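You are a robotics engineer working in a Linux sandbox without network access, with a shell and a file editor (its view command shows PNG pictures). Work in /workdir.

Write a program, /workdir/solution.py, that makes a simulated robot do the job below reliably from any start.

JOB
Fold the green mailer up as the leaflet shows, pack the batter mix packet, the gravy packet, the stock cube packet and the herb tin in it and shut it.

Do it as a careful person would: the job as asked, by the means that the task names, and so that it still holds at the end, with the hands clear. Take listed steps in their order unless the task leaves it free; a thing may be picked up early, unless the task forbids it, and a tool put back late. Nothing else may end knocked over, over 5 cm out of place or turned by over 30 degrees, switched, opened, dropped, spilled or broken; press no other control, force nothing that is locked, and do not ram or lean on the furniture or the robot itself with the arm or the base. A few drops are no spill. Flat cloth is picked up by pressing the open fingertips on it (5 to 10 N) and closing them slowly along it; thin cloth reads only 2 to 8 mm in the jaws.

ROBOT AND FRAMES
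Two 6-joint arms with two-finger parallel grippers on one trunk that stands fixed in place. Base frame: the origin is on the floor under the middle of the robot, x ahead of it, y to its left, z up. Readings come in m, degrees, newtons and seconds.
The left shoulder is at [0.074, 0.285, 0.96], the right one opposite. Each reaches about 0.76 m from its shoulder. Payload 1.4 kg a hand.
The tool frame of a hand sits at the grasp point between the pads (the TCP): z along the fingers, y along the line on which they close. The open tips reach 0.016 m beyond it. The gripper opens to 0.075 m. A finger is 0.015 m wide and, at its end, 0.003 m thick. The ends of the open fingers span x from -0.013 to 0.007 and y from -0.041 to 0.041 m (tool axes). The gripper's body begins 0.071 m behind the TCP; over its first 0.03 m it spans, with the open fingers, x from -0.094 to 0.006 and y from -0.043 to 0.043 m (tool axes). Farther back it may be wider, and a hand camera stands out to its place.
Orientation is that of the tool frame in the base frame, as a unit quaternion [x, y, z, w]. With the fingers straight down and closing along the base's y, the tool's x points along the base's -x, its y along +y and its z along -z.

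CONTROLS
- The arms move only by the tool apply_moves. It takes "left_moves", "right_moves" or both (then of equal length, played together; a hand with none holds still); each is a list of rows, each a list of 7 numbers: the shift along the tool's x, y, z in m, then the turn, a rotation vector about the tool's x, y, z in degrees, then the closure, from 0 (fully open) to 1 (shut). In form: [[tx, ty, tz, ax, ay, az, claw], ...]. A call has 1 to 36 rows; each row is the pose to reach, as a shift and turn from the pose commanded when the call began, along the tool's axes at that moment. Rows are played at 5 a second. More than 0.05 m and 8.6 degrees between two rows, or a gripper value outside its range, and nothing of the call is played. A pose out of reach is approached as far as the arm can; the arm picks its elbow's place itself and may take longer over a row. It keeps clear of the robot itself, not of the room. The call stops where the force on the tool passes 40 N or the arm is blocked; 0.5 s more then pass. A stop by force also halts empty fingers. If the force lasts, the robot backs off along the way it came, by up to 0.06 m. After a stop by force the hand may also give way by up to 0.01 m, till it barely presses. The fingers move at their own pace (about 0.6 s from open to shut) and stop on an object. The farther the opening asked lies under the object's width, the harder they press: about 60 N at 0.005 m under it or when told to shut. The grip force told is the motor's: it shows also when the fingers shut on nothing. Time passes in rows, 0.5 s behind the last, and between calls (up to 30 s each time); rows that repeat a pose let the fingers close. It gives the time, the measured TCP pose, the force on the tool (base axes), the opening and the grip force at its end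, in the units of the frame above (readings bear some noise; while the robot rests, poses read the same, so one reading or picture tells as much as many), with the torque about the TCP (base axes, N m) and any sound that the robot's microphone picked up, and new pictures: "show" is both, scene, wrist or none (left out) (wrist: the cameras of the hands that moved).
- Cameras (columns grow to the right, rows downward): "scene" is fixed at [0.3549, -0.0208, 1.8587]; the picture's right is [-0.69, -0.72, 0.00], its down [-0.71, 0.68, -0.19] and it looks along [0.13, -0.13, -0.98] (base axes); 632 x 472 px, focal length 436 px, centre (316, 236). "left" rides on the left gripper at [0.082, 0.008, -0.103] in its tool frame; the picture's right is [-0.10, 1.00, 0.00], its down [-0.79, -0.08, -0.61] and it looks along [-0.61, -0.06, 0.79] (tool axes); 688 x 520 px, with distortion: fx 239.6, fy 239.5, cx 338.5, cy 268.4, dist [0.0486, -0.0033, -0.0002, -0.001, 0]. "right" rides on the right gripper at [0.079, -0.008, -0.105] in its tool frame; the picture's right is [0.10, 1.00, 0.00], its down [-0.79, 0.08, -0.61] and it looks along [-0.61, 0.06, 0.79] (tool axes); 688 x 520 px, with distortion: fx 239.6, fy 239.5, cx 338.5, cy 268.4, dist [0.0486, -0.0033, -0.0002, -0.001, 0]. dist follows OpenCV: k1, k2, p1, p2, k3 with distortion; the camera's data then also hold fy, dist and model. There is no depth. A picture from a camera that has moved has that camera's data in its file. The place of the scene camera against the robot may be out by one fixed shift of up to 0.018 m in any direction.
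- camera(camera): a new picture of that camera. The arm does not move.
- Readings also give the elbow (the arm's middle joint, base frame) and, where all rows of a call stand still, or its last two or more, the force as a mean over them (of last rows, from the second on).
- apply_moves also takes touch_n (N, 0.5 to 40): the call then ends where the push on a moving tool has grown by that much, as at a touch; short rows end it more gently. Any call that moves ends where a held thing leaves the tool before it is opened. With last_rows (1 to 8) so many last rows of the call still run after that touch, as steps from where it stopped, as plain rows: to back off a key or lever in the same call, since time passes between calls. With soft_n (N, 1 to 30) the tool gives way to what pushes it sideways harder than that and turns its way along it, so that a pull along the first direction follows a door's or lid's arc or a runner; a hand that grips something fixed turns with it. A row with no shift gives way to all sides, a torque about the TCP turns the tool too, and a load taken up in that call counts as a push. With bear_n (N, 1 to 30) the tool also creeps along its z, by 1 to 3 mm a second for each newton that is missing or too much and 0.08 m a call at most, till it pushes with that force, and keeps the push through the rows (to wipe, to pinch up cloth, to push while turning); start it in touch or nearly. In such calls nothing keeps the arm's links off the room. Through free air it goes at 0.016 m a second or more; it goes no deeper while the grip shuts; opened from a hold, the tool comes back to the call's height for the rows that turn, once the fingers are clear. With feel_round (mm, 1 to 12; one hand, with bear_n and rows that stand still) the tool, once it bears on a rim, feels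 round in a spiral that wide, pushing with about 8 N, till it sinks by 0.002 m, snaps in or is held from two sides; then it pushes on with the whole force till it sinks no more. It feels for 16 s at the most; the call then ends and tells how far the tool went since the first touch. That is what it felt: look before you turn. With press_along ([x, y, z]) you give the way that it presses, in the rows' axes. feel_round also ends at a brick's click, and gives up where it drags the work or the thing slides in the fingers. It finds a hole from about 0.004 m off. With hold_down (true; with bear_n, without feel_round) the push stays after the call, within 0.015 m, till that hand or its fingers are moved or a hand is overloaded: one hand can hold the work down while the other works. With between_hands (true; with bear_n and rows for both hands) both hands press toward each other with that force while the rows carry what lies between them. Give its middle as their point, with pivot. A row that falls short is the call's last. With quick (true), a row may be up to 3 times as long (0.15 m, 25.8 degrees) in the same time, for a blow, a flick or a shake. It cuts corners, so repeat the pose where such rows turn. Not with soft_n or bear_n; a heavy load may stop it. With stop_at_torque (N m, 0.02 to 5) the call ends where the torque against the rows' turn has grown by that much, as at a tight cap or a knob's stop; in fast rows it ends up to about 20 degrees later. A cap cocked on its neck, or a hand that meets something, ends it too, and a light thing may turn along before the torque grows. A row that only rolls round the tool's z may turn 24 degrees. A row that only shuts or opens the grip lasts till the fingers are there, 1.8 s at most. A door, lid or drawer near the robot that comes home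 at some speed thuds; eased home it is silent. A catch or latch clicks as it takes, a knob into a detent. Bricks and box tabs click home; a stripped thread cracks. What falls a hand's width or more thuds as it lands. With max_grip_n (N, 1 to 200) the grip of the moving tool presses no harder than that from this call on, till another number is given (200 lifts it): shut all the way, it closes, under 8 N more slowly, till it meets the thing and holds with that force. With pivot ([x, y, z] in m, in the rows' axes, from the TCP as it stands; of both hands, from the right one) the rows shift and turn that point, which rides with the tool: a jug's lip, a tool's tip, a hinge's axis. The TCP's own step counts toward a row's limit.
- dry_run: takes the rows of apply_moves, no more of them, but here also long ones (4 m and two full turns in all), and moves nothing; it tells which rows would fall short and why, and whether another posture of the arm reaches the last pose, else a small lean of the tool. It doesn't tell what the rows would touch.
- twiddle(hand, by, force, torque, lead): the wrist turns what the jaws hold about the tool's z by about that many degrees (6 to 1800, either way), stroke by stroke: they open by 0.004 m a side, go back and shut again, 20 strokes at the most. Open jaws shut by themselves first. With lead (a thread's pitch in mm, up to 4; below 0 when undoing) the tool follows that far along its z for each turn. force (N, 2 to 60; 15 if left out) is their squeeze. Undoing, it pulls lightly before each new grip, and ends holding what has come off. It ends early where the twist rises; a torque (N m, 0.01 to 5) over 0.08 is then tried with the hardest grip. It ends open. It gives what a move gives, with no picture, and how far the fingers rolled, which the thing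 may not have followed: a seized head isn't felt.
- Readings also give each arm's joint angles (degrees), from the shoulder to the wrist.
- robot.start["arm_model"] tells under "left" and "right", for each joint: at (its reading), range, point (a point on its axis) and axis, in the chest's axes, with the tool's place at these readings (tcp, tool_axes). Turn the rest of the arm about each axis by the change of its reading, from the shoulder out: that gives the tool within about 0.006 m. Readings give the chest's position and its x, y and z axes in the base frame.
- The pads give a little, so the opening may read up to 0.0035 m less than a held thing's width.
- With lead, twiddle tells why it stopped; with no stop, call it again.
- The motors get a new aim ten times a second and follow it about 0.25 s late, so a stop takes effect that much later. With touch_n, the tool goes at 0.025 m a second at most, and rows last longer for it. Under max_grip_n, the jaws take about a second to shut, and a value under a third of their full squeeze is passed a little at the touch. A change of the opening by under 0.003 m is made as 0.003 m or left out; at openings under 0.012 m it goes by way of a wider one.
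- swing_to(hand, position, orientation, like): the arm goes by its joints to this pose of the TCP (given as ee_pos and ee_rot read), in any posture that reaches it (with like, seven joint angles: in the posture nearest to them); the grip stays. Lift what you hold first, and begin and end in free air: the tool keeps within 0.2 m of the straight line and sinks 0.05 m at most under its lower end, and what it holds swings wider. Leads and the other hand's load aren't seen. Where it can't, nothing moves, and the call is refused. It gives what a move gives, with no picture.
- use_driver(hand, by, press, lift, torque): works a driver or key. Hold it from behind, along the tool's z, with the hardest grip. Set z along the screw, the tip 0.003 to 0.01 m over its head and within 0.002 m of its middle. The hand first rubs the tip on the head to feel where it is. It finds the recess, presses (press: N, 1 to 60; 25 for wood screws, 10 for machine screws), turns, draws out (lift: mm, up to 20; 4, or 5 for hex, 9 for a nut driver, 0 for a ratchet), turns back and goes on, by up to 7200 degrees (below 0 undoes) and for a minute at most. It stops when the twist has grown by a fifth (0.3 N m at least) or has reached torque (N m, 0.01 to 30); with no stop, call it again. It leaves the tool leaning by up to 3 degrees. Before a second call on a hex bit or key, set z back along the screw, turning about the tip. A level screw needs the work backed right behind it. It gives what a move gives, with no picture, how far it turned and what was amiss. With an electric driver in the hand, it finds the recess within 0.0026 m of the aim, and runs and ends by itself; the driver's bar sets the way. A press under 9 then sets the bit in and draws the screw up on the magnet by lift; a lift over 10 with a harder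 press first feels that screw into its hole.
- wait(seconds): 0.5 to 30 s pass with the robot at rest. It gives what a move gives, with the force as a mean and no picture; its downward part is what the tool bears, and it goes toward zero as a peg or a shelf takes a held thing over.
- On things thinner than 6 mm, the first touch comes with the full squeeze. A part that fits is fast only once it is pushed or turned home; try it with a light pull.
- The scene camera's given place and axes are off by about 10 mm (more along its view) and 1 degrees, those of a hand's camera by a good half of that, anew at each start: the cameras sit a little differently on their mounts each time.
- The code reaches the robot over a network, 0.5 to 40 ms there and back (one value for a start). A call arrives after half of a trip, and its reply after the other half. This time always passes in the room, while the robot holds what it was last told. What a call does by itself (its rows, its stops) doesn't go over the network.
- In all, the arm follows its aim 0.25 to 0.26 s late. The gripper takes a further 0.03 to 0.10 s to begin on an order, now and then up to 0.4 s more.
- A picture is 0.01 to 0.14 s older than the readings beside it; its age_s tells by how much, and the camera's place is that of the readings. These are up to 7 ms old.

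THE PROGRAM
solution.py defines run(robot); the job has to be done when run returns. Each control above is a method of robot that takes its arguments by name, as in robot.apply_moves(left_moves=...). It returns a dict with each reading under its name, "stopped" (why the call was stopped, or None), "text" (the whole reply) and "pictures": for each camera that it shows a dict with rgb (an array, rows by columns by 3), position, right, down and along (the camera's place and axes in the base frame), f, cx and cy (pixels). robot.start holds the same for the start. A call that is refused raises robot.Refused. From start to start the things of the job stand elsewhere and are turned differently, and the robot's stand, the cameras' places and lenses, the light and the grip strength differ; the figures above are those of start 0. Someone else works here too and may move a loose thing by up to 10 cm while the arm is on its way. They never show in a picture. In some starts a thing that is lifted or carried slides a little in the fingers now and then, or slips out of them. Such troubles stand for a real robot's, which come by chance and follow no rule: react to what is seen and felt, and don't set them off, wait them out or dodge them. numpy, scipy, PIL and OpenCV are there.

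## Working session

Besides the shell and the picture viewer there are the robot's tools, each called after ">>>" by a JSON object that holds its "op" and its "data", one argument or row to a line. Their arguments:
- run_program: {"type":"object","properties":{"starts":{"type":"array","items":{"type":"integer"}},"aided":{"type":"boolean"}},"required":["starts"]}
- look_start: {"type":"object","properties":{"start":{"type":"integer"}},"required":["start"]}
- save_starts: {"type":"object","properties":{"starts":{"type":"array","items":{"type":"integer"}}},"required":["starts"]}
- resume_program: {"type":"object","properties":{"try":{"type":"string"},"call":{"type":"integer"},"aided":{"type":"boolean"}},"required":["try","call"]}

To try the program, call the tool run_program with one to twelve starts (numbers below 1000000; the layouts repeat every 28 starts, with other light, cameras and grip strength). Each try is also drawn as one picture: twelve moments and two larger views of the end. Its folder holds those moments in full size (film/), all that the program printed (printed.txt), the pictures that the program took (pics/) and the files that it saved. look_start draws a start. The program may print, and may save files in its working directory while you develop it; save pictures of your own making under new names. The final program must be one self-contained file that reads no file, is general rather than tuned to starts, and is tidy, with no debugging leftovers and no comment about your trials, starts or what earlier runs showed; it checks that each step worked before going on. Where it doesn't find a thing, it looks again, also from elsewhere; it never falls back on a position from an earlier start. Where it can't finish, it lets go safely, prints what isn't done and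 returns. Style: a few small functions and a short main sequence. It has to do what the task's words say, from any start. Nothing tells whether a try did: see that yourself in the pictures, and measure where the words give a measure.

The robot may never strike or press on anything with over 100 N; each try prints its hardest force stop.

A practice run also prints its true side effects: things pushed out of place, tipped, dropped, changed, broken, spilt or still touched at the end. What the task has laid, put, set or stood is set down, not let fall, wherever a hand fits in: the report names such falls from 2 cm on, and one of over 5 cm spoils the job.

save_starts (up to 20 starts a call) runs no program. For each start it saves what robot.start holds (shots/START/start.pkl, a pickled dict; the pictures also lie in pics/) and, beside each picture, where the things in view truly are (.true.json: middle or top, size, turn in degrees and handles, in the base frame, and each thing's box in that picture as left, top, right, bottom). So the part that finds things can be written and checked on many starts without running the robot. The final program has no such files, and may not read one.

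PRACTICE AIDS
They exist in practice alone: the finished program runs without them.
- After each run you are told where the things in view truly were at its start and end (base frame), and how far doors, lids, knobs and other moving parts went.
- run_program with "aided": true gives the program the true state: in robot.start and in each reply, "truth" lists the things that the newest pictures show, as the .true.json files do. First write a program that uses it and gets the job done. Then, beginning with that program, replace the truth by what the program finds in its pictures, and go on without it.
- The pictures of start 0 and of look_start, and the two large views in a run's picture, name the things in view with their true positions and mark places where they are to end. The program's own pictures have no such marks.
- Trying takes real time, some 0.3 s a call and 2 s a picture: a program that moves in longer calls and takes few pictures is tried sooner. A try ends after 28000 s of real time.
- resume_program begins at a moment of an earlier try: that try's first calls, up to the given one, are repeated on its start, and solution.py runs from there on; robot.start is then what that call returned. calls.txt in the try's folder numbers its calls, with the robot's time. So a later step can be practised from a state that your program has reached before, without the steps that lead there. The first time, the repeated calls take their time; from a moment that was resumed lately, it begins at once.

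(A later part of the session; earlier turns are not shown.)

```bash
cd /workdir; head -135 runs/091_start7/log.txt | cut -c1-170
```

```text
#5 LOOK slr 0.88 at(467 273 -142) err(16 1 0)
#10 LOOK slr 0.94 at(463 273 -142) err(12 1 0)
#15 LOOK slr 0.96 at(459 276 -141) err(8 4 1)
== #15 STEP fold the front and back walls t=26 real=27
== #15 slide_blank 0 t=26 real=27
#20 LOOK slr 0.92 at(460 275 -142) err(9 3 0)
#21 slide_blank l(-188 -90 12) e(2 -2 -3) F(0 -1 1) g0 r(191 86 13) e(1 -2 -2) F(-1 0 1) g0 
#24 slide_blank l(-189 -89 0) e(1 -1 0) F(2 -1 5) g0 r(190 88 1) e(0 0 1) F(0 -1 6) g0 
#28 slide_blank l(-164 -60 -1) e(2 4 -1) F(-3 0 3) g0 r(190 82 1) e(24 18 1) F(8 5 14) g0 M+(9 5 1 t0) 
#40 slide_blank l(63 -142 0) e(-2 0 0) F(-2 0 -1) g0 r(175 191 0) e(4 -6 0) F(1 -3 5) g0 M+(58 -13 26 t0) 
#41 slide_blank l(65 -158 3) e(-2 1 0) F(-1 1 -1) g0 r(172 217 1) e(3 3 -2) F(0 0 -1) g0 
#42 slide_blank l(64 -160 59) e(-3 3 -1) F(1 -1 -1) g0 r(165 219 58) e(-4 1 -2) F(0 0 0) g0 
#47 LOOK slr 0.98 at(420 218 -115) err(9 3 0)
== #47 slide_blank 1 t=62 real=78
#52 LOOK slr 0.93 at(419 218 -115) err(8 3 0)
#53 slide_blank l(-189 85 13) e(1 -3 -2) F(0 -1 0) g0 r(191 -94 12) e(1 -6 -3) F(0 -1 1) g0 
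#56 slide_blank l(-190 87 1) e(0 -1 1) F(1 -1 10) g0 r(191 -91 -1) e(1 -3 -1) F(3 -3 3) g0 
#61 slide_blank l(-167 60 0) e(-2 -3 0) F(-4 1 2) g0 r(180 -64 -1) e(15 -1 -1) F(7 -3 4) g0 M+(12 -4 3 t0) 
#67 slide_blank l(-133 -24 -1) e(-6 3 -1) F(-6 2 2) g0 r(232 -2 -1) e(7 1 -1) F(0 0 0) g0 M+(34 -27 23 t0) 
#68 slide_blank l(-145 -24 0) e(-1 -4 -3) F(2 -2 1) g0 r(245 -6 0) e(2 3 -3) F(-3 1 0) g0 
#69 slide_blank l(-152 -15 60) e(-4 4 0) F(0 1 0) g0 r(246 -6 56) e(0 4 -4) F(0 0 0) g0 
#74 LOOK slr 0.96 at(384 175 -88) err(8 4 1)
== #74 fold_front 0 t=91 real=123
== #74 pinch_up front 0 t=91 real=123
#76 LOOK l 0.87 d(0 2 1) err(8 4 1)
#77 pinch_up l(-42 -147 17) e(-2 -6 -1) F(-1 2 1) g72 
#80 pinch_up l(-41 -143 -2) e(-1 -2 -2) F(1 0 0) g72 
#83 pinch_up l(-43 -140 -2) e(-3 -14 -2) F(1 -5 1) g73 
#84 pinch_up l(-35 -106 3) e(5 20 3) F(0 0 1) g72 M+(4 26 0 t0) 
#85 pinch_up l(-37 -56 5) e(3 14 3) F(0 4 18) g72 
#86 grip l(-37 -66 2) e(3 4 0) F(2 -2 21) g46 M+(0 -2 0 t0)
#87 pinch_up l(-35 -36 -8) e(5 30 -10) F(0 -2 16) g0 
#88 grip l(-36 -67 10) e(4 0 8) F(1 -4 24) g74
#89 pinch_up l(-41 -66 74) e(-1 1 2) F(0 1 0) g75 
#94 LOOK slr 0.96 at(407 171 -89) err(7 4 0) F~1/0
== #94 pinch_up front 1 t=129 real=169
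#96 LOOK l 0.88 d(0 0 0) err(7 5 0)
#97 pinch_up l(-42 -146 17) e(-2 -5 -1) F(1 1 1) g72 
#100 pinch_up l(-40 -143 1) e(0 -2 1) F(0 -1 9) g72 
#103 pinch_up l(-41 -141 1) e(-1 -15 1) F(0 -6 17) g72 
#104 pinch_up l(-42 -129 1) e(-2 -3 1) F(2 -5 15) g72 M+(0 4 -1 t0) 
#105 pinch_up l(-42 -76 2) e(-2 -6 0) F(0 -4 23) g72 
#106 grip l(-42 -74 2) e(-2 -4 0) F(0 -2 23) g67
#107 pinch_up l(-40 -42 -6) e(0 14 -9) F(0 -2 18) g35 M+(0 2 0 t0) F=11 
#108 grip l(-40 -57 4) e(0 -1 1) F(1 -3 24) g74
#109 pinch_up l(-40 -59 72) e(0 -3 0) F(0 1 0) g75 
#114 LOOK slr 0.97 at(413 171 -89) err(7 4 1) F~10/11
#116 LOOK r 0.86 d(3 2 1) err(8 5 1)
#118 press_on<raise_front r(40 29 12) e(0 -1 -1) F(1 -3 1) g0 
#121 press_on<raise_front r(39 32 5) e(-1 2 2) F(4 -3 6) g0 
#122 press_on<raise_front r(42 30 0) e(2 0 -3) F(5 -2 22) g0 
#124 LOOK l 0.93 d(0 -1 -1) err(8 4 0)
#126 raise_front l(-29 -139 3) e(0 1 0) F(0 1 1) g75 
#127 raise_front l(-28 -129 3) e(2 1 0) F(0 -7 1) g75 
#141 raise_front l(-29 -24 25) e(1 -4 -5) F(0 -1 0) g75 M+(-2 3 -2 t0) F=17 
#143 raise_front l(-28 -93 98) e(1 0 -3) F(0 0 -1) g75 
#150 LOOK slr 0.97 at(418 174 -91) err(8 5 1) F~16/17
== #150 fold_front 1 t=219 real=287
#152 LOOK r 0.86 d(2 2 0) err(9 5 1)
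#154 press_on<raise_front r(41 29 10) e(1 -1 -3) F(2 -2 1) g0 
#157 press_on<raise_front r(39 32 5) e(-1 2 2) F(4 -3 6) g0 
#158 press_on<raise_front r(42 30 0) e(2 0 -3) F(5 -3 22) g0 
#160 LOOK l 0.95 d(0 -1 0) err(8 5 1)
#162 raise_front l(-29 -139 9) e(0 0 0) F(0 0 1) g75 
#163 raise_front l(-27 -127 9) e(2 2 0) F(0 -8 1) g75 
#175 raise_front l(-28 -13 32) e(2 6 5) F(-1 -5 14) g75 M+(-1 5 -1 t0) F=149 LFe=-34 RFe=-34 
#177 raise_front l(-29 -92 98) e(0 1 -2) F(-1 1 0) g75 F=88 LFe=-27 RFe=-27 
#178 withdraw<raise_front r(36 35 6) e(-3 5 3) F(1 2 2) g0 M+(-2 0 0 t0) 
#184 LOOK slr 0.87 at(424 177 -93) err(9 5 0) F~87/88 LFe~-2/-27 RFe~-1/-27
== #184 raise_back 0 t=269 real=360
== #184 lift_lid 0 t=269 real=360
== #184 pinch_up left wing 0 t=269 real=360
#186 LOOK l 0.97 d(-10 -2 -4) err(7 6 0)
#187 pinch_up l(-160 205 11) e(2 -3 -7) F(0 1 1) g64 
#190 pinch_up l(-162 207 1) e(0 -1 1) F(0 -3 11) g63 
#193 pinch_up l(-160 208 2) e(-12 0 2) F(-4 3 4) g64 
#194 pinch_up l(-139 209 2) e(9 1 2) F(-1 -2 5) g64 M+(6 -2 -2 t0) 
#195 pinch_up l(-95 206 0) e(3 -2 -1) F(2 -1 19) g63 
#196 grip l(-95 206 1) e(3 -2 -1) F(0 -1 18) g62
#197 pinch_up l(-72 207 1) e(13 -1 -1) F(-1 -4 20) g51 LW=50 IK!3
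#198 grip l(-81 207 7) e(5 0 5) F(-2 -2 21) g74 LW=19
#199 pinch_up l(-90 211 72) e(-3 3 1) F(0 3 0) g75 IK!1
#204 LOOK slr 0.89 at(419 174 -94) err(7 7 1) LFe~-2/-27 LW~18/19 RFe~-1/-27
#206 LOOK r 0.79 d(2 1 -1) err(7 7 1)
#208 press_on<hold_floor r(86 -25 11) e(1 0 -2) F(2 -1 0) g0 
#211 press_on<hold_floor r(82 -23 5) e(-3 2 2) F(2 0 8) g0 
#212 press_on<hold_floor r(88 -25 1) e(3 0 -2) F(2 -1 20) g0 
#214 LOOK l 0.95 d(-2 -1 1) err(7 8 0)
#215 lift_lid l(-166 166 14) e(-1 -4 -8) F(1 -1 1) g75 
#218 lift_lid l(-160 176 4) e(0 1 0) F(1 -2 2) g75 
#221 lift_lid l(-110 211 3) e(-2 -1 -1) F(0 -4 1) g75 LW=28 
#225 lift_lid l(-110 131 139) e(-5 6 3) F(-3 5 -1) g75 B=55 Lid=10 LW=43 IK!5
#227 lift_lid l(-189 187 45) e(-4 4 -7) F(1 -3 0) g75 B=24 Lid=0 LW=22 IK!6
#229 withdraw<lift_lid r(81 -18 82) e(-5 5 4) F(0 0 1) g0 M+(-1 5 0 t19) 
#230 travel<stand_back l(-166 -11 168) e(4 -1 -2) F(-1 2 0) g29 M+(1 0 0 t20) 
#231 travel<stand_back r(200 -37 150) e(0 3 0) F(-2 1 -1) g0 M+(0 0 0 t22) F=86 
#234 LOOK slr 0.53 0.56 at(430 172 -94) err(13 6 1) B~-4/24 LFe~-1/-27 RFe~-1/-27 M+(0 0 0 t22)
== #234 lift_lid 1 t=344 real=461
#235 travel<approach r(107 -28 73) e(3 -2 -5) F(2 -2 1) g0 M+(0 0 0 t22) 
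#236 LOOK r 0.27 d(0 0 0) err(13 6 1) M+(0 0 0 t22)
#239 LOOK slr 0.53 0.53 at(429 170 -93) err(12 4 2) B~-6/22 LFe~-1/-27 LW~13/22 RFe~-1/-27 M+(0 0 0 t22)
#241 press_on<hold_floor r(86 -27 11) e(1 -2 -2) F(2 -1 0) g0 M+(-1 -5 0 t4) B=22 
#244 press_on<hold_floor r(84 -24 5) e(-1 1 2) F(1 0 4) g0 
#245 press_on<hold_floor r(87 -25 2) e(2 0 -1) F(2 -3 22) g0 
#247 LOOK l 0.27 d(0 0 0) err(17 3 2)
#249 LOOK sl 0.79 at(419 173 -94) err(7 6 1) LFe~-1/-27 RFe~-1/-27
#250 lift_lid l(-164 166 15) e(1 -4 -7) F(-1 1 1) g75 
#253 lift_lid l(-159 176 4) e(1 1 0) F(1 -3 1) g75 
#256 lift_lid l(-107 211 3) e(1 -1 -1) F(1 -4 1) g75 
#261 lift_lid l(-109 110 138) e(-4 -2 -3) F(-2 2 -1) g75 B=70 Lid=6 LW=31 IK!4
#263 lift_lid l(-190 185 47) e(-5 2 -6) F(1 -3 0) g75 B=32 Lid=0 LW=21 IK!5
#270 LOOK slr 0.89 at(418 174 -94) err(6 7 1) B~30/32 LFe~0/-27 RFe~-1/-27
#272 LOOK r 0.82 d(2 2 -1) err(6 7 1)
#274 press_on<hold_floor r(84 -25 12) e(-1 0 -1) F(2 -2 0) g0 
#277 press_on<hold_floor r(83 -23 5) e(-2 2 2) F(0 -1 4) g0 
#278 press_on<hold_floor r(87 -24 1) e(2 1 -2) F(1 -1 21) g0 
#280 LOOK l 0.92 d(-11 -5 -1) err(7 0 0)
#284 raise_back l(-83 184 28) e(-5 0 1) F(-3 -1 -1) g0 M+(3 6 -3 t0) LW=51 IK!7
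#289 push l(-77 46 133) e(1 6 13) F(-4 6 2) g0 M+(-6 -11 6 t0) Tk=-2 LW=25 IK!1
#291 push l(-80 149 81) e(-2 -2 -7) F(0 0 0) g0 B=60 IK!1
#295 LOOK r 0.73 d(5 -8 1) err(10 6 0)
#297 press_on<raise_back r(160 -25 13) e(0 0 0) F(1 -2 0) g0 
#300 press_on<raise_back r(161 -23 3) e(1 2 0) F(1 -2 4) g0 M+(1 -2 1 t0) 
#301 press_on<raise_back r(163 -24 0) e(3 1 -3) F(2 0 20) g0 
#306 push l(-80 -23 81) e(-2 1 -1) F(-1 2 0) g0 M+(-4 -12 3 t0) Lid=4 
#308 push l(-77 113 108) e(1 -4 -4) F(2 -4 1) g0 B=71 Lid=1 
#309 raise_back l(-190 118 130) e(-2 0 -1) F(-2 2 0) g0 
#316 LOOK slr 0.86 at(399 179 -87) err(7 7 1) B~71/71 LFe~1/-27 RFe~-1/-27
== #316 STEP fold the ears in t=447 real=607
== #316 fold_flaps right 0 t=447 real=607
#318 LOOK l 0.82 d(1 0 0) err(6 7 1)
#321 grip_front l(-79 -68 41) e(1 1 0) F(1 0 1) g38 
#322 grip l(-79 -67 41) e(1 2 0) F(0 -1 1) g2 M+(0 2 0 t0)
#323 grip_front l(-81 -66 40) e(-1 1 -1) F(-1 -2 11) g2 
#325 LOOK r 0.74 d(4 0 1) err(6 10 1)
```

```bash
cd /workdir; wc -l src/*.py dev/*.py; ls runs | tail -20
```

```text
   182 src/a_base.py
   121 src/b_model.py
   315 src/c_track.py
   266 src/d_rig.py
   501 src/e_fold.py
    24 src/g_main.py
    59 dev/boxm.py
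    19 dev/cam.py
    69 dev/capfit.py
    22 dev/col.py
  1409 dev/core.py
    12 dev/ed.py
    28 dev/errfit.py
    50 dev/fit0.py
    10 dev/jl.py
    46 dev/kin.py
   258 dev/lib.py
    41 dev/mock.py
    42 dev/mock2.py
    15 dev/mont.py
   479 dev/ops.py
   103 dev/plan.py
    17 dev/refine.py
    20 dev/vis.py
   120 dev/wrap.py
  4228 total
080_start2
080_start28
080_start3
080_start33
080_start5
080_start6
081_start21
082_start21
083_start21
084_start21
085_start21
086_start21
087_start21
088_start21
089_start21
090_start21
091_start12
091_start21
091_start7
091_start9
```

```bash
cd /workdir; cat src/a_base.py src/b_model.py
```

```text
"""Fold the green mailer, pack the three packets and the herb tin in it, and shut it.

A model of the mailer's panels is fitted to the pictures. The fit tells where the mailer
lies, how far each crease is folded, and how far the arms are off their readings. Each
step is planned from that fit, checked with new pictures, and repeated if it fell short.

Lengths are in mm, angles in degrees and forces in N. In the mailer's frame the origin
lies on the table under the middle of its floor, x points to its right wall and y to its lid.
"""
import re
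from collections import Counter, namedtuple

import cv2
import numpy as np
from scipy.ndimage import map_coordinates
from scipy.optimize import least_squares
from scipy.spatial.distance import cdist
from scipy.spatial.transform import Rotation

TABLE = 740.0
SIDE = {'left': -1, 'right': 1}
OTHER = {'left': 'right', 'right': 'left'}


class Unfinished(Exception):
    """A step that can't be done."""


class Stopped(Exception):
    """A hand met something that it didn't expect."""


# ---------------------------------------------------------------- geometry

def vec(*values):
    return np.array(values, float)


def unit(v):
    return v / (np.linalg.norm(v, axis=-1, keepdims=True) + 1e-12)


def cos(angle):
    return np.cos(np.radians(angle))


def sin(angle):
    return np.sin(np.radians(angle))


def atan(y, x):
    return np.degrees(np.arctan2(y, x))


def heading(angle):
    return vec(cos(angle), sin(angle), 0)


def turn(rotation_vector):
    return cv2.Rodrigues(np.radians(np.array(rotation_vector, float)))[0]


def turn_between(a, b):
    """The rotation vector, in a's axes, that takes orientation a to b."""
    return np.degrees(cv2.Rodrigues(a.T @ b)[0].ravel())


def rx(angle):
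    return turn([angle, 0, 0])


def rz(angle):
    return turn([0, 0, angle])


def blend(a, b, share):
    return a @ turn(share * turn_between(a, b))


def box_distance(points, low, high):
    return np.linalg.norm(points - np.clip(points, low, high), axis=-1)


UP = vec(0, 0, 1)
FINGERS_DOWN = np.diag([-1.0, 1, -1])


def lean(roll, toward=0, tilt=0):
    """Fingers down, their sloping side facing `roll`, their tips swung `toward` a heading."""
    return turn(np.cross(heading(toward), UP) * tilt) @ rz(roll) @ FINGERS_DOWN


# ---------------------------------------------------------------- the arms' build

JOINT_LOW = vec(-148, -88, 2, -88, 2, -118)
JOINT_HIGH = vec(173, 118, 175, 88, 178, 118)
JOINT_ZERO = vec(0, 0, 90, 90, 90, 0)
JOINT_POINTS = vec((60, 0, 919.1), (80, 0, 960), (80, 0, 1224), (325, 0, 1284), (325, 0, 1210), (325, 0, 1174.7))
JOINT_STIFFNESS = vec(80, 80, 80, 10, 10, 10) * 1000 * np.pi / 180    # N mm a degree
FINGERTIP = vec(-3, 0, 16)
FULL_GAP = 75.0
TRUNK = vec((-70, -430, 830), (170, 430, 890))

Posture = namedtuple('Posture', 'tcp rot points axes')


def posture(hand, joints):
    """The tool's pose and the joints' axes in the base frame."""
    s = -SIDE[hand]
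    shoulder = vec(0, 300 * s, 0)
    rest_axes = vec((0, 0, -s), (0, 1, 0), (0, 1, 0), (0, 1, 0), (s, 0, 0), (0, 0, s))
    rot, shift, points, axes = np.eye(3), shoulder, [], []
    for point, axis, angle in zip(JOINT_POINTS, rest_axes, joints - JOINT_ZERO):
        points.append(rot @ point + shift)
        axes.append(rot @ axis)
        rot = rot @ turn(axis * angle)
        shift = points[-1] - rot @ point
    return Posture(rot @ vec(281, 0, 1043.7) + shift, rot @ FINGERS_DOWN, np.array(points), np.array(axes))


def joints_for(hand, tcp, rot):
    """The joint angles of a tool pose. Those of a pose out of reach lie outside their range."""
    s = -SIDE[hand]
    wrist = tcp + rot @ vec(-44, 0, -166.3) - vec(60, 300 * s, 960)
    azimuth = atan(wrist[1], wrist[0])
    m = rz(-azimuth) @ rot @ FINGERS_DOWN
    pitch, swing, roll = atan(m[0, 2], m[2, 2]), atan(-m[1, 2], np.hypot(m[1, 0], m[1, 1])), atan(m[1, 0], m[1, 1])
    out, up = np.hypot(*wrist[:2]) - 20 + 74 * sin(pitch), wrist[2] + 74 * cos(pitch)
    upper, fore = 264, np.hypot(245, 60)
    elbow = np.degrees(np.arccos(np.clip((out ** 2 + up ** 2 - upper ** 2 - fore ** 2) / (2 * upper * fore), -1, 1)))
    lift = atan(out, up) - atan(fore * sin(elbow), upper + fore * cos(elbow))
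    bend = elbow + atan(60, 245) if elbow > 0 else upper + fore - np.hypot(out, up)
    return vec(-s * azimuth, lift, bend, pitch - lift - bend + 180, 90 + s * swing, s * roll)


def joint_room(joints):
    """How far the nearest joint is from its limit; a stretched elbow counts as one."""
    return min((joints - JOINT_LOW).min(), (JOINT_HIGH - joints).min(), joints[2] - 25)


def nearest_joints(hand, place, rot, point, errors):
    """Joint readings that bring a point of the tool to a place, giving up some lean if need be."""
    true = joints_for(hand, place - rot @ point, rot)
    error = errors(true - errors(true))
    if joint_room(true - error) >= 3:
        return true - error

    def miss(joints):
        pose = posture(hand, joints + error)
        return np.r_[pose.tcp + pose.rot @ point - place, 0.3 * turn_between(pose.rot, rot)]

    low, high = JOINT_LOW + vec(3, 3, 26, 3, 3, 3), JOINT_HIGH - 3
    return least_squares(miss, np.clip(true - error, low + 1, high - 1), bounds=(low, high), max_nfev=30).x


def weight_torques(hand, joints):
    """What the arm's own weight loads each joint with, in N m."""
    pose = posture(hand, joints)
    p = pose.points
    links = ((1.2, (p[1] + p[2]) / 2), (1.0, (p[2] + p[3]) / 2), (0.45, p[4]), (0.4, p[5]),
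             (0.6, pose.tcp + pose.rot @ vec(-40, 0, -110)))
    levers = np.cross(pose.axes, UP)
    torques = np.zeros(6)
    for carried_by, (mass, middle) in enumerate(links, 2):
        torques[:carried_by] += mass * 9.81e-3 * np.sum((middle - p) * levers, axis=1)[:carried_by]
    return torques


def arm_balls(hand, joints, gap):
    """Middles and radii of balls that fill the arm. The last three are its camera and bracket."""
    pose = posture(hand, joints)
    p = pose.points
    limbs = [*np.linspace(p[1], p[2], 6), *np.linspace(p[2], p[3], 6)[1:], p[4] + 30 * -SIDE[hand] * pose.axes[4]]
    tool = [(-44, 0, z, 38) for z in (-165, -135)]
    tool += [(x, y, -90, 26) for x in (-72, -44, -16) for y in (-28, 28)]
    for s in (-1, 1):
        tool += [(x, s * (gap / 2 + y), z, r) for x, y, z, r in
                 ((-3, 1, 11, 6), (-6, 1, 0, 9), (-11, 1, -14, 13), (-10, 4, -34, 16), (-28, 4, -36, 16),
                  (-12, 8, -58, 18), (-44, 8, -60, 18))]
    tool = np.array(tool + [(25, 0, -112, 16), (52, 0, -118, 16), (86, 0, -112, 28)])
    middles = np.r_[limbs, pose.tcp + tool[:, :3] @ pose.rot.T]
    return middles, np.r_[np.full(len(limbs), 46), tool[:, 3]]


# ---------------------------------------------------------------- the mailer's build

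CARD = 3.0
Panel = namedtuple('Panel', 'parent hinge outward outline')


def make_panels():
    """The flat blank, with each panel after the one that it hangs on."""
    def whole(half):
        return half + [(-x, y) for x, y in half[::-1]]

    ear = [(105, 69), (162, 69), (166, 73), (166, 113.5), (141, 126), (105, 128.5)]
    wing = [(96.5, 133), (112, 139), (125, 149), (140, 167), (152.3, 188), (152.3, 234), (96.5, 254)]
    panels = {
        'floor': Panel(None, (0, 0), 0, whole([(108, -66.5), (108, 66.5)])),
        'front': Panel('floor', (0, -66.5), -90,
                       whole([(0, -120.5), (7.4, -123.6), (10.5, -131), (105, -131), (105, -66.5)])),
        'back': Panel('floor', (0, 66.5), 90, whole([(105, 66.5), (105, 131)])),
        'lid': Panel('back', (0, 131), 90, whole([(96.5, 131), (96.5, 260.7)])),
        'tuck': Panel('lid', (0, 260.7), 90, whole([(92, 260.7), (92, 299), (89, 309), (82, 316), (72, 319)])),
    }
    for hand, s in SIDE.items():
        for name, parent, hinge, outline in (
                ('front ear', 'front', 105, [(x, -y) for x, y in ear[::-1]]),
                ('back ear', 'back', 105, ear),
                ('wing', 'lid', 96.5, wing),
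                ('outer', 'floor', 108, [(108, -67.3), (173.3, -67.3), (173.3, 67.3), (108, 67.3)]),
                ('top', hand + ' outer', 173.3, [(173.3, -63), (180, -63), (180, 63), (173.3, 63)]),
                ('inner', hand + ' top', 180, [(180, -63), (243, -60), (243, 60), (180, 63)])):
            panels[f'{hand} {name}'] = Panel(parent, (s * hinge, 0), 90 - 90 * s,
                                             [(s * x, y) for x, y in outline[::s]])
    return panels


PANELS = make_panels()
CREASES = list(PANELS)[1:]
PANEL_BOXES = np.array([[(*bound(panel.outline, axis=0), 0) for panel in PANELS.values()] for bound in (np.min, np.max)])
MAP_ORIGIN, MAP_SCALE = vec(260, 140), 2


def hangs_on(name, crease):
    return name is not None and (name == crease or hangs_on(PANELS[name].parent, crease))


def make_panel_map():
    """The flat blank as a picture of panel numbers, with -1 where there is no card."""
    picture = np.full((470 * MAP_SCALE, 520 * MAP_SCALE), -1, np.int16)
    for number, panel in enumerate(PANELS.values()):
        cv2.fillPoly(picture, [np.int32(np.round((panel.outline + MAP_ORIGIN) * MAP_SCALE))], number)
    return picture


PANEL_MAP = make_panel_map()
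MOVED_BY = np.array([[hangs_on(name, crease) for crease in CREASES] for name in PANELS])


def panel_at(flat):
    """The numbers of the panels at points of the flat blank."""
    cell = np.clip((flat[..., :2] + MAP_ORIGIN) * MAP_SCALE + 0.5, 0, vec(*PANEL_MAP.shape[::-1]) - 1).astype(int)
    return PANEL_MAP[cell[..., 1], cell[..., 0]]


Rim = namedtuple('Rim', 'panel flat outward cut')


def make_rim(spacing=6):
    """Points along the panels' outlines; `cut` marks those on an open cut edge."""
    rows = []
    for number, panel in enumerate(PANELS.values()):
        corners = np.c_[panel.outline, np.zeros(len(panel.outline))]
        for a, b in zip(corners, np.roll(corners, -1, axis=0)):
            count = int(np.linalg.norm(b - a) / spacing)
            rows += [(number, a + (b - a) * (k + 0.5) / count, np.cross(unit(b - a), UP)) for k in range(count)]
    panel, flat, outward = map(np.array, zip(*rows))
    tab = (abs(flat[:, 0]) > 242) & (abs(abs(flat[:, 1]) - 35) < 14)
    return Rim(*(part[~tab] for part in (panel, flat, outward, panel_at(flat + outward) < 0)))


RIM = make_rim()


class Shape:
    """The mailer with its creases at given angles: for each panel, flat points map to rot @ point + shift."""

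    def __init__(self, angles, origin=vec(0, 0, 0), yaw=0.0):
        placed = {'floor': (rz(yaw), origin + UP * CARD / 2)}
        self.hinges = []
        for name in CREASES:
            panel = PANELS[name]
            rot, shift = placed[panel.parent]
            hinge, axis = vec(*panel.hinge, 0), heading(panel.outward - 90)
            folded = rot @ turn(axis * angles.get(name, 0))
            placed[name] = (folded, shift + (rot - folded) @ hinge)
            self.hinges.append((rot @ hinge + shift, rot @ axis))
        self.placed = placed
        self.rots, self.shifts = map(np.array, zip(*placed.values()))

    def point(self, name, x, y, inward=0.0):
        """A point of the flat blank, `inward` off the middle of the card toward its inner face."""
        rot, shift = self.placed[name]
        return rot @ vec(x, y, inward) + shift

    def inward(self, name):
        return self.placed[name][0][:, 2]

    def outlines(self):
        return [np.array([self.point(name, *corner) for corner in panel.outline]) for name, panel in PANELS.items()]

    def distance(self, points):
        flat = (points - self.shifts[:, None]) @ self.rots
        return box_distance(flat, *PANEL_BOXES[:, :, None]).min(axis=0)

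    def first_hit(self, eye, targets):
        """Where the rays from the eye meet card, as a share of the way to their targets."""
        start = np.einsum('pij,pi->pj', self.rots, eye - self.shifts)[:, None]
        rays = (targets - eye) @ self.rots
        share = -start[..., 2] / (rays[..., 2] + 1e-9)
        on_card = panel_at(start + share[..., None] * rays) == np.arange(len(PANELS))[:, None]
        return np.where(on_card & (share > 0), share, np.inf).min(axis=0)
```

```bash
cd /workdir; cat src/c_track.py
```

```text
# ---------------------------------------------------------------- pictures

Lens = namedtuple('Lens', 'eye axes')
Edges = namedtuple('Edges', 'panel points across open')


def greenness(rgb):
    """Above 0.06 on the mailer's faces; below it on wood, on grey things and on the card's cut edges."""
    red, green, blue = cv2.split(cv2.GaussianBlur(rgb.astype(np.float32), (0, 0), 0.7))
    return (green - np.maximum(red, 0.88 * blue)) / (green + red + 20)


def twists(points, axes):
    """The motions (shift of the base frame's origin, turn) made by a degree about each axis."""
    return np.radians(np.c_[np.cross(points, axes), axes])


def pose_twists(place, axes):
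    return np.r_[np.c_[axes.T, np.zeros((3, 3))], twists(np.tile(place, (3, 1)), axes.T)]


def read_pose(reply, hand):
    return vec(*reply[hand + '_ee_pos']) * 1000, Rotation.from_quat(reply[hand + '_ee_rot']).as_matrix()


def read_joints(reply, hand):
    return joints_for(hand, *read_pose(reply, hand))


class View:
    """A picture with the readings that go with it."""

    def __init__(self, camera, picture, reply):
        self.camera, self.rgb = camera, picture['rgb']
        self.green = greenness(self.rgb)
        self.focal = vec(picture['f'], picture.get('fy', picture['f']))
        self.centre = vec(picture['cx'], picture['cy'])
        self.distortion = vec(*picture.get('dist', np.zeros(5)))
        axes = Rotation.from_matrix(vec(picture['right'], picture['down'], picture['along']).T).as_matrix()
        self.given = Lens(vec(*picture['position']) * 1000, axes)
        self.joints = {hand: read_joints(reply, hand) for hand in SIDE}
        self.gaps = {hand: reply[hand + '_finger_gap'] * 1000 for hand in SIDE}

    def pixels(self, lens, points):
        local = (points - lens.eye) @ lens.axes
        flat = local[..., :2] / np.maximum(local[..., 2:], 1)
        k1, k2, p1, p2, _ = self.distortion
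        square = np.minimum(np.sum(flat ** 2, axis=-1, keepdims=True), 6)
        bent = flat * (1 + k1 * square + k2 * square ** 2 + 2 * np.clip(flat, -3, 3) @ [[p2], [p1]]) + square * [p2, p1]
        return bent * self.focal + self.centre

    def on_level(self, lens, pixels, height):
        """The points at a height over the table that these pixels show."""
        flat = cv2.undistortPoints(((pixels - self.centre) / self.focal).reshape(-1, 1, 2), np.eye(3), self.distortion)
        rays = np.c_[flat[:, 0], np.ones(len(flat))] @ lens.axes.T
        return lens.eye + rays * (TABLE + height - lens.eye[2]) / np.minimum(rays[:, 2:], -1e-3)

    def shows(self, lens, balls, points):
        """Which of the points lie in the picture, and not behind an arm."""
        pixels, sight = self.pixels(lens, points), unit(points - lens.eye)
        middles, radii = balls
        along = np.clip(sight @ (middles - lens.eye).T, 0, np.linalg.norm(points - lens.eye, axis=1)[:, None])
        clear = np.linalg.norm(lens.eye + along[..., None] * sight[:, None] - middles, axis=2) > radii
        inside = (pixels > 4) & (pixels < vec(*self.green.shape[::-1]) - 4)
        return inside.all(axis=1) & clear.all(axis=1) & (sight @ lens.axes[:, 2] > 0.3)

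    def green_at(self, pixels):
        return map_coordinates(self.green, [pixels[..., 1], pixels[..., 0]], order=1, mode='nearest')

    def edges(self, lens, shape, balls, chosen=slice(None)):
        """The points of the rim at which green should end in this picture.

        `across` is a step of about a pixel off the card; `open` marks those with no card behind.
        """
        panel, flat, outward, cut = (part[chosen] for part in RIM)
        rots = shape.rots[panel]
        points = np.einsum('nij,nj->ni', rots, flat) + shape.shifts[panel]
        outward, normal = np.einsum('nij,nj->ni', rots, outward), rots[:, :, 2]
        normal = normal * np.sign(np.sum(normal * (lens.eye - points), axis=1, keepdims=True))
        points = points + normal * CARD / 2
        reach = np.linalg.norm(points - lens.eye, axis=1)
        sight = (points - lens.eye) / reach[:, None]
        across = unit(np.cross(sight, np.cross(normal, outward)))
        across *= np.sign(np.sum(across * outward, axis=1, keepdims=True))
        pixel = reach / self.focal[0]
        cut_width = -CARD * np.sum(across * normal, axis=1) / pixel
        across *= pixel[:, None]
        is_open = np.isinf(shape.first_hit(lens.eye, points + across * (3 + 4 / pixel[:, None])))
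        seen = self.shows(lens, balls, points) & (is_open | (cut & (cut_width > 1.2)))
        seen &= (1 - shape.first_hit(lens.eye, points)) * reach < 1
        seen &= np.isfinite(shape.first_hit(lens.eye, points - across * (2 + 1 / pixel[:, None])))
        points = points + ~cut[:, None] * outward * CARD / 2
        return Edges(panel[seen], points[seen], across[seen], is_open[seen])

    def edge_strength(self, lens, edges, radius):
        """Steps across each edge, and how plainly green ends at each of them."""
        start = self.pixels(lens, edges.points)
        step = self.pixels(lens, edges.points + edges.across) - start
        steps = np.arange(-radius - 6, radius + 6.01, 0.5)
        line = start[:, None] + steps[:, None] * step[:, None]
        aside = step[:, None, ::-1] * [1.5, -1.5]
        green = sum(self.green_at(line + k * aside) for k in (-1, 0, 1)) / 3
        at = np.arange(12, len(steps) - 12)
        plain = (green[:, at - 5] > 0.06) & (np.minimum(green[:, at + 2], green[:, at + 4]) < 0.07)
        plain &= ~edges.open[:, None] | (green[:, at + 11] < 0.06)
        return steps[at], np.where(plain, np.maximum(green[:, at - 2] - green[:, at + 2], 0), 0)


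# ---------------------------------------------------------------- fitting the model to pictures

ARM_DOUBTS = {
    'offset': vec(1.2, 3, 3, 3.5, 1.5, 1.5),            # of each joint's reading
    'sag': vec(1e-3, 0.12, 0.12, 0.5, 0.5, 0.5),        # degrees for each N m of the arm's weight
    'local': vec(0.15, 0.2, 0.2, 0.3, 0.3, 0.3),        # what holds only near the posture last seen
    'mount': vec(2.5, 2.5, 2.5, 0.5, 0.5, 0.5),         # of the hand's camera, in the tool's axes
}
LOCAL_RANGE = 60.0
GOOD_FIT = 0.55


class Tracker:
    """A Kalman filter over the mailer's place and creases and the errors of the cameras and arms."""

    def __init__(self):
        doubts = {'place': vec(30, 30, 10), 'scene': vec(14, 14, 20, 1, 1, 1)}
        doubts.update({name: vec(0.3) for name in CREASES})
        doubts.update({f'{hand} {name}': doubt for hand in SIDE for name, doubt in ARM_DOUBTS.items()})
        ends = np.cumsum([len(doubt) for doubt in doubts.values()])
        self.part = {name: slice(end - len(doubt), end) for (name, doubt), end in zip(doubts.items(), ends)}
        self.state = np.zeros(ends[-1])
        self.cover = np.diag(np.concatenate(list(doubts.values())) ** 2)
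        self.seen_at = {hand: np.zeros(6) for hand in SIDE}

    def __getitem__(self, name):
        return self.state[self.part[name]]

    def assume(self, name, value, doubt):
        part = self.part[name]
        self.state[part] = value
        self.cover[part, :] = self.cover[:, part] = 0
        self.loosen(name, doubt)

    def loosen(self, name, doubt):
        part = self.part[name]
        self.cover[part, part] += np.diag(np.atleast_1d(doubt) ** 2)

    def doubt(self, name):
        return np.sqrt(np.diag(self.cover)[self.part[name]])

    def angles(self):
        return {name: self[name][0] for name in CREASES}

    def frame(self):
        x, y, yaw = self['place']
        return vec(x, y, TABLE), yaw

    def shape(self, changes=()):
        return Shape({**self.angles(), **dict(changes)}, *self.frame())

    def nearness(self, hand, joints):
        return np.exp(-np.linalg.norm(joints - self.seen_at[hand]) / LOCAL_RANGE)

    def joint_errors(self, hand, joints):
        return (self[hand + ' offset'] + self[hand + ' sag'] * weight_torques(hand, joints)
                + self[hand + ' local'] * self.nearness(hand, joints))

    def lens(self, view):
        """The camera's true pose, and how it moves with each number of the state."""
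        motions = np.zeros((len(self.state), 6))
        hand = view.camera
        if hand == 'scene':
            error = self['scene']
            lens = Lens(view.given.eye + view.given.axes @ error[:3], view.given.axes @ turn(error[3:]))
            motions[self.part['scene']] = pose_twists(*lens)
            return lens, motions
        joints, error = view.joints[hand], self[hand + ' mount']
        read, true = posture(hand, joints), posture(hand, joints + self.joint_errors(hand, joints))
        lens = Lens(true.tcp + true.rot @ (read.rot.T @ (view.given.eye - read.tcp) + error[:3]),
                    true.rot @ turn(error[3:]) @ read.rot.T @ view.given.axes)
        by_joint = twists(true.points, true.axes)
        motions[self.part[hand + ' offset']] = motions[self.part[hand + ' local']] = by_joint
        motions[self.part[hand + ' sag']] = by_joint * weight_torques(hand, joints)[:, None]
        motions[self.part[hand + ' mount']] = pose_twists(lens.eye, true.rot)
        return lens, motions

    def balls(self, view):
        """What the arms hide from this camera."""
        middles, radii = [], []
        for hand, joints in view.joints.items():
            balls = arm_balls(hand, joints + self.joint_errors(hand, joints), view.gaps[hand])
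            keep = slice(-3 if hand == view.camera else None)
            middles.append(balls[0][keep])
            radii.append(balls[1][keep] + (1 if hand == view.camera else 6))
        return np.concatenate(middles), np.concatenate(radii)

    def take_in(self, view):
        """Forget as much of an arm's local error as it has moved since its last picture."""
        hand = view.camera
        if hand in SIDE:
            kept = 0.9 * self.nearness(hand, view.joints[hand])
            part = self.part[hand + ' local']
            self.state[part] *= kept
            self.cover[part, :] *= kept
            self.cover[:, part] *= kept
            self.loosen(hand + ' local', ARM_DOUBTS['local'] * np.sqrt(1 - kept ** 2))
            self.seen_at[hand] = view.joints[hand]

    def measure(self, view, shape, widest):
        """For each edge that was found: how far off it is, how that changes with the state, and its noise."""
        lens, camera_motions = self.lens(view)
        edges = view.edges(lens, shape, self.balls(view))
        pixel = np.linalg.norm(edges.across, axis=1)
        pull = edges.across / pixel[:, None] ** 2
        wrench = np.c_[pull, np.cross(edges.points, pull)]
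        slopes = -wrench @ camera_motions.T
        slopes[:, self.part['place']] = wrench @ pose_twists(self.frame()[0], np.eye(3))[[0, 1, 5]].T
        creases = slice(self.part[CREASES[0]].start, self.part[CREASES[-1]].stop)
        slopes[:, creases] = wrench @ twists(*map(np.array, zip(*shape.hinges))).T * MOVED_BY[edges.panel]
        noise = np.hypot(0.4, 0.7 / pixel)
        radius = np.minimum(3 * np.sqrt(np.sum(slopes @ self.cover * slopes, axis=1)), widest) + 2.5 * noise
        steps, strength = view.edge_strength(lens, edges, int(radius.max(initial=1)) + 2)
        nearby = np.clip(1 - (steps / radius[:, None]) ** 2, 0, 1)
        best = np.argmax((np.minimum(strength, 0.06) + 0.1 * strength) * nearby, axis=1)
        peak = strength ** 2 * (abs(steps - steps[best, None]) <= 2)
        found = (strength * (nearby > 0)).max(axis=1, initial=0) > 0.035
        off = peak @ steps / (peak.sum(axis=1) + 1e-12)
        return off[found], slopes[found], noise[found], len(found)

    def refine(self, views):
        """Fit the state to the views. Gives how many edges then agree, and how many should."""
        prior, information = self.state.copy(), np.linalg.inv(self.cover)
        for widest in (45, 45, 32, 22, 14, 9, 5, 3, 1.5, 1):
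            shape = self.shape()
            *parts, expected = zip(*(self.measure(view, shape, widest) for view in views))
            off, slopes, noise = map(np.concatenate, parts)
            change = np.zeros(len(prior))
            for spread in (widest, widest / 3, widest / 6):
                rest = off - slopes @ change
                scale = np.hypot(noise, spread / 2)
                weights = 1 / (8 * scale ** 2 * (1 + (rest / (1.5 * scale)) ** 2))
                total = information + slopes.T * weights @ slopes
                change = np.linalg.solve(total, slopes.T * weights @ off + information @ (prior - self.state))
            self.state = self.state + change
        self.cover = np.linalg.inv(total)
        return int(np.sum(abs(off - slopes @ change) < 2 * noise + 0.5)), sum(expected)

    def agreement(self, views, crease, choices):
        """How well the pictures bear out each choice of angles for a crease and those that hang on it."""
        chosen = MOVED_BY[RIM.panel, CREASES.index(crease)]
        shapes = [self.shape(choice) for choice in choices]
        scores = np.zeros(len(choices))
        for view in views:
            lens, balls = self.lens(view)[0], self.balls(view)
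            for k, shape in enumerate(shapes):
                edges = view.edges(lens, shape, balls, chosen)
                steps, strength = view.edge_strength(lens, edges, 7)
                slack = 1.2 + 2.5 / np.linalg.norm(edges.across, axis=1, keepdims=True)
                hits = np.minimum(strength / 0.05, 1) * np.clip(1.5 - abs(steps) / slack, 0, 1)
                scores[k] += np.sum(hits.max(axis=1, initial=0) - 0.4)
        return scores

    def search(self, view, yaws):
        """Look for the mailer's outline all over the scene camera's picture."""
        lens, _ = self.lens(view)
        evidence = np.float32((view.green > 0.07) * 1.0 - (view.green < -0.04))
        evidence = cv2.copyMakeBorder(evidence, *[80] * 4, cv2.BORDER_CONSTANT)
        origin, best = self.frame()[0], []
        for yaw in yaws:
            outlines = [view.pixels(lens, outline) for outline in Shape(self.angles(), origin, yaw).outlines()]
            low, high = np.concatenate(outlines).min(axis=0), np.concatenate(outlines).max(axis=0)
            stamp = np.zeros(np.int32(high - low + 2)[::-1], np.float32)
            for outline in outlines:
                cv2.fillPoly(stamp, [np.int32(outline - low + 0.5)], 1)
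            _, score, _, corner = cv2.minMaxLoc(cv2.matchTemplate(evidence, stamp, cv2.TM_CCORR))
            best.append((score, yaw, *(view.pixels(lens, origin) - low + corner - 80)))
        _, yaw, *pixel = max(best)
        self.assume('place', [*view.on_level(lens, vec(*pixel), 0)[0, :2], yaw], vec(20, 20, 5))

    def settle(self, views, unsure):
        """Refine, and do so again where another angle of an unsure crease suits the pictures better."""
        state, cover = self.state.copy(), self.cover.copy()
        agreeing, expected = self.refine(views)
        for crease in unsure:
            angles = [self[crease][0], *range(-30, 120, 4)]
            scores = self.agreement(views, crease, [{crease: angle} for angle in angles])
            best = angles[np.argmax(scores)]
            if abs(best - angles[0]) > 5 and scores.max() > scores[0] + 3:
                state[self.part[crease]] = best
                self.state, self.cover = state.copy(), cover.copy()
                agreeing, expected = self.refine(views)
        return (agreeing + 10) / (expected + 10)

    def update(self, views, unsure, touched):
        """Take in new pictures. Tells whether the model fits them."""
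        self.loosen('place', vec(12, 12, 5) if touched else vec(0.5, 0.5, 0.2))
        for crease in CREASES:
            self.loosen(crease, 8 if crease in unsure else 3 if touched and abs(self[crease][0]) > 5 else 0.5)
        for view in views:
            self.take_in(view)
        before = self.state.copy(), self.cover.copy()
        fits = [(self.settle(views, unsure), self.state, self.cover)]
        if fits[0][0] < GOOD_FIT:
            self.state, self.cover = before
            if views[0].camera != 'scene':
                return False
            self.locate(views[0], 48)
            fits.append((self.settle(views, unsure), self.state, self.cover))
        share, self.state, self.cover = max(fits, key=lambda fit: fit[0])
        return share > GOOD_FIT / 2

    def locate(self, view, turned_by):
        for spread, step in ((turned_by, 8), (8, 2)):
            self.search(view, self['place'][2] + np.arange(-spread, spread + 1, step))
```

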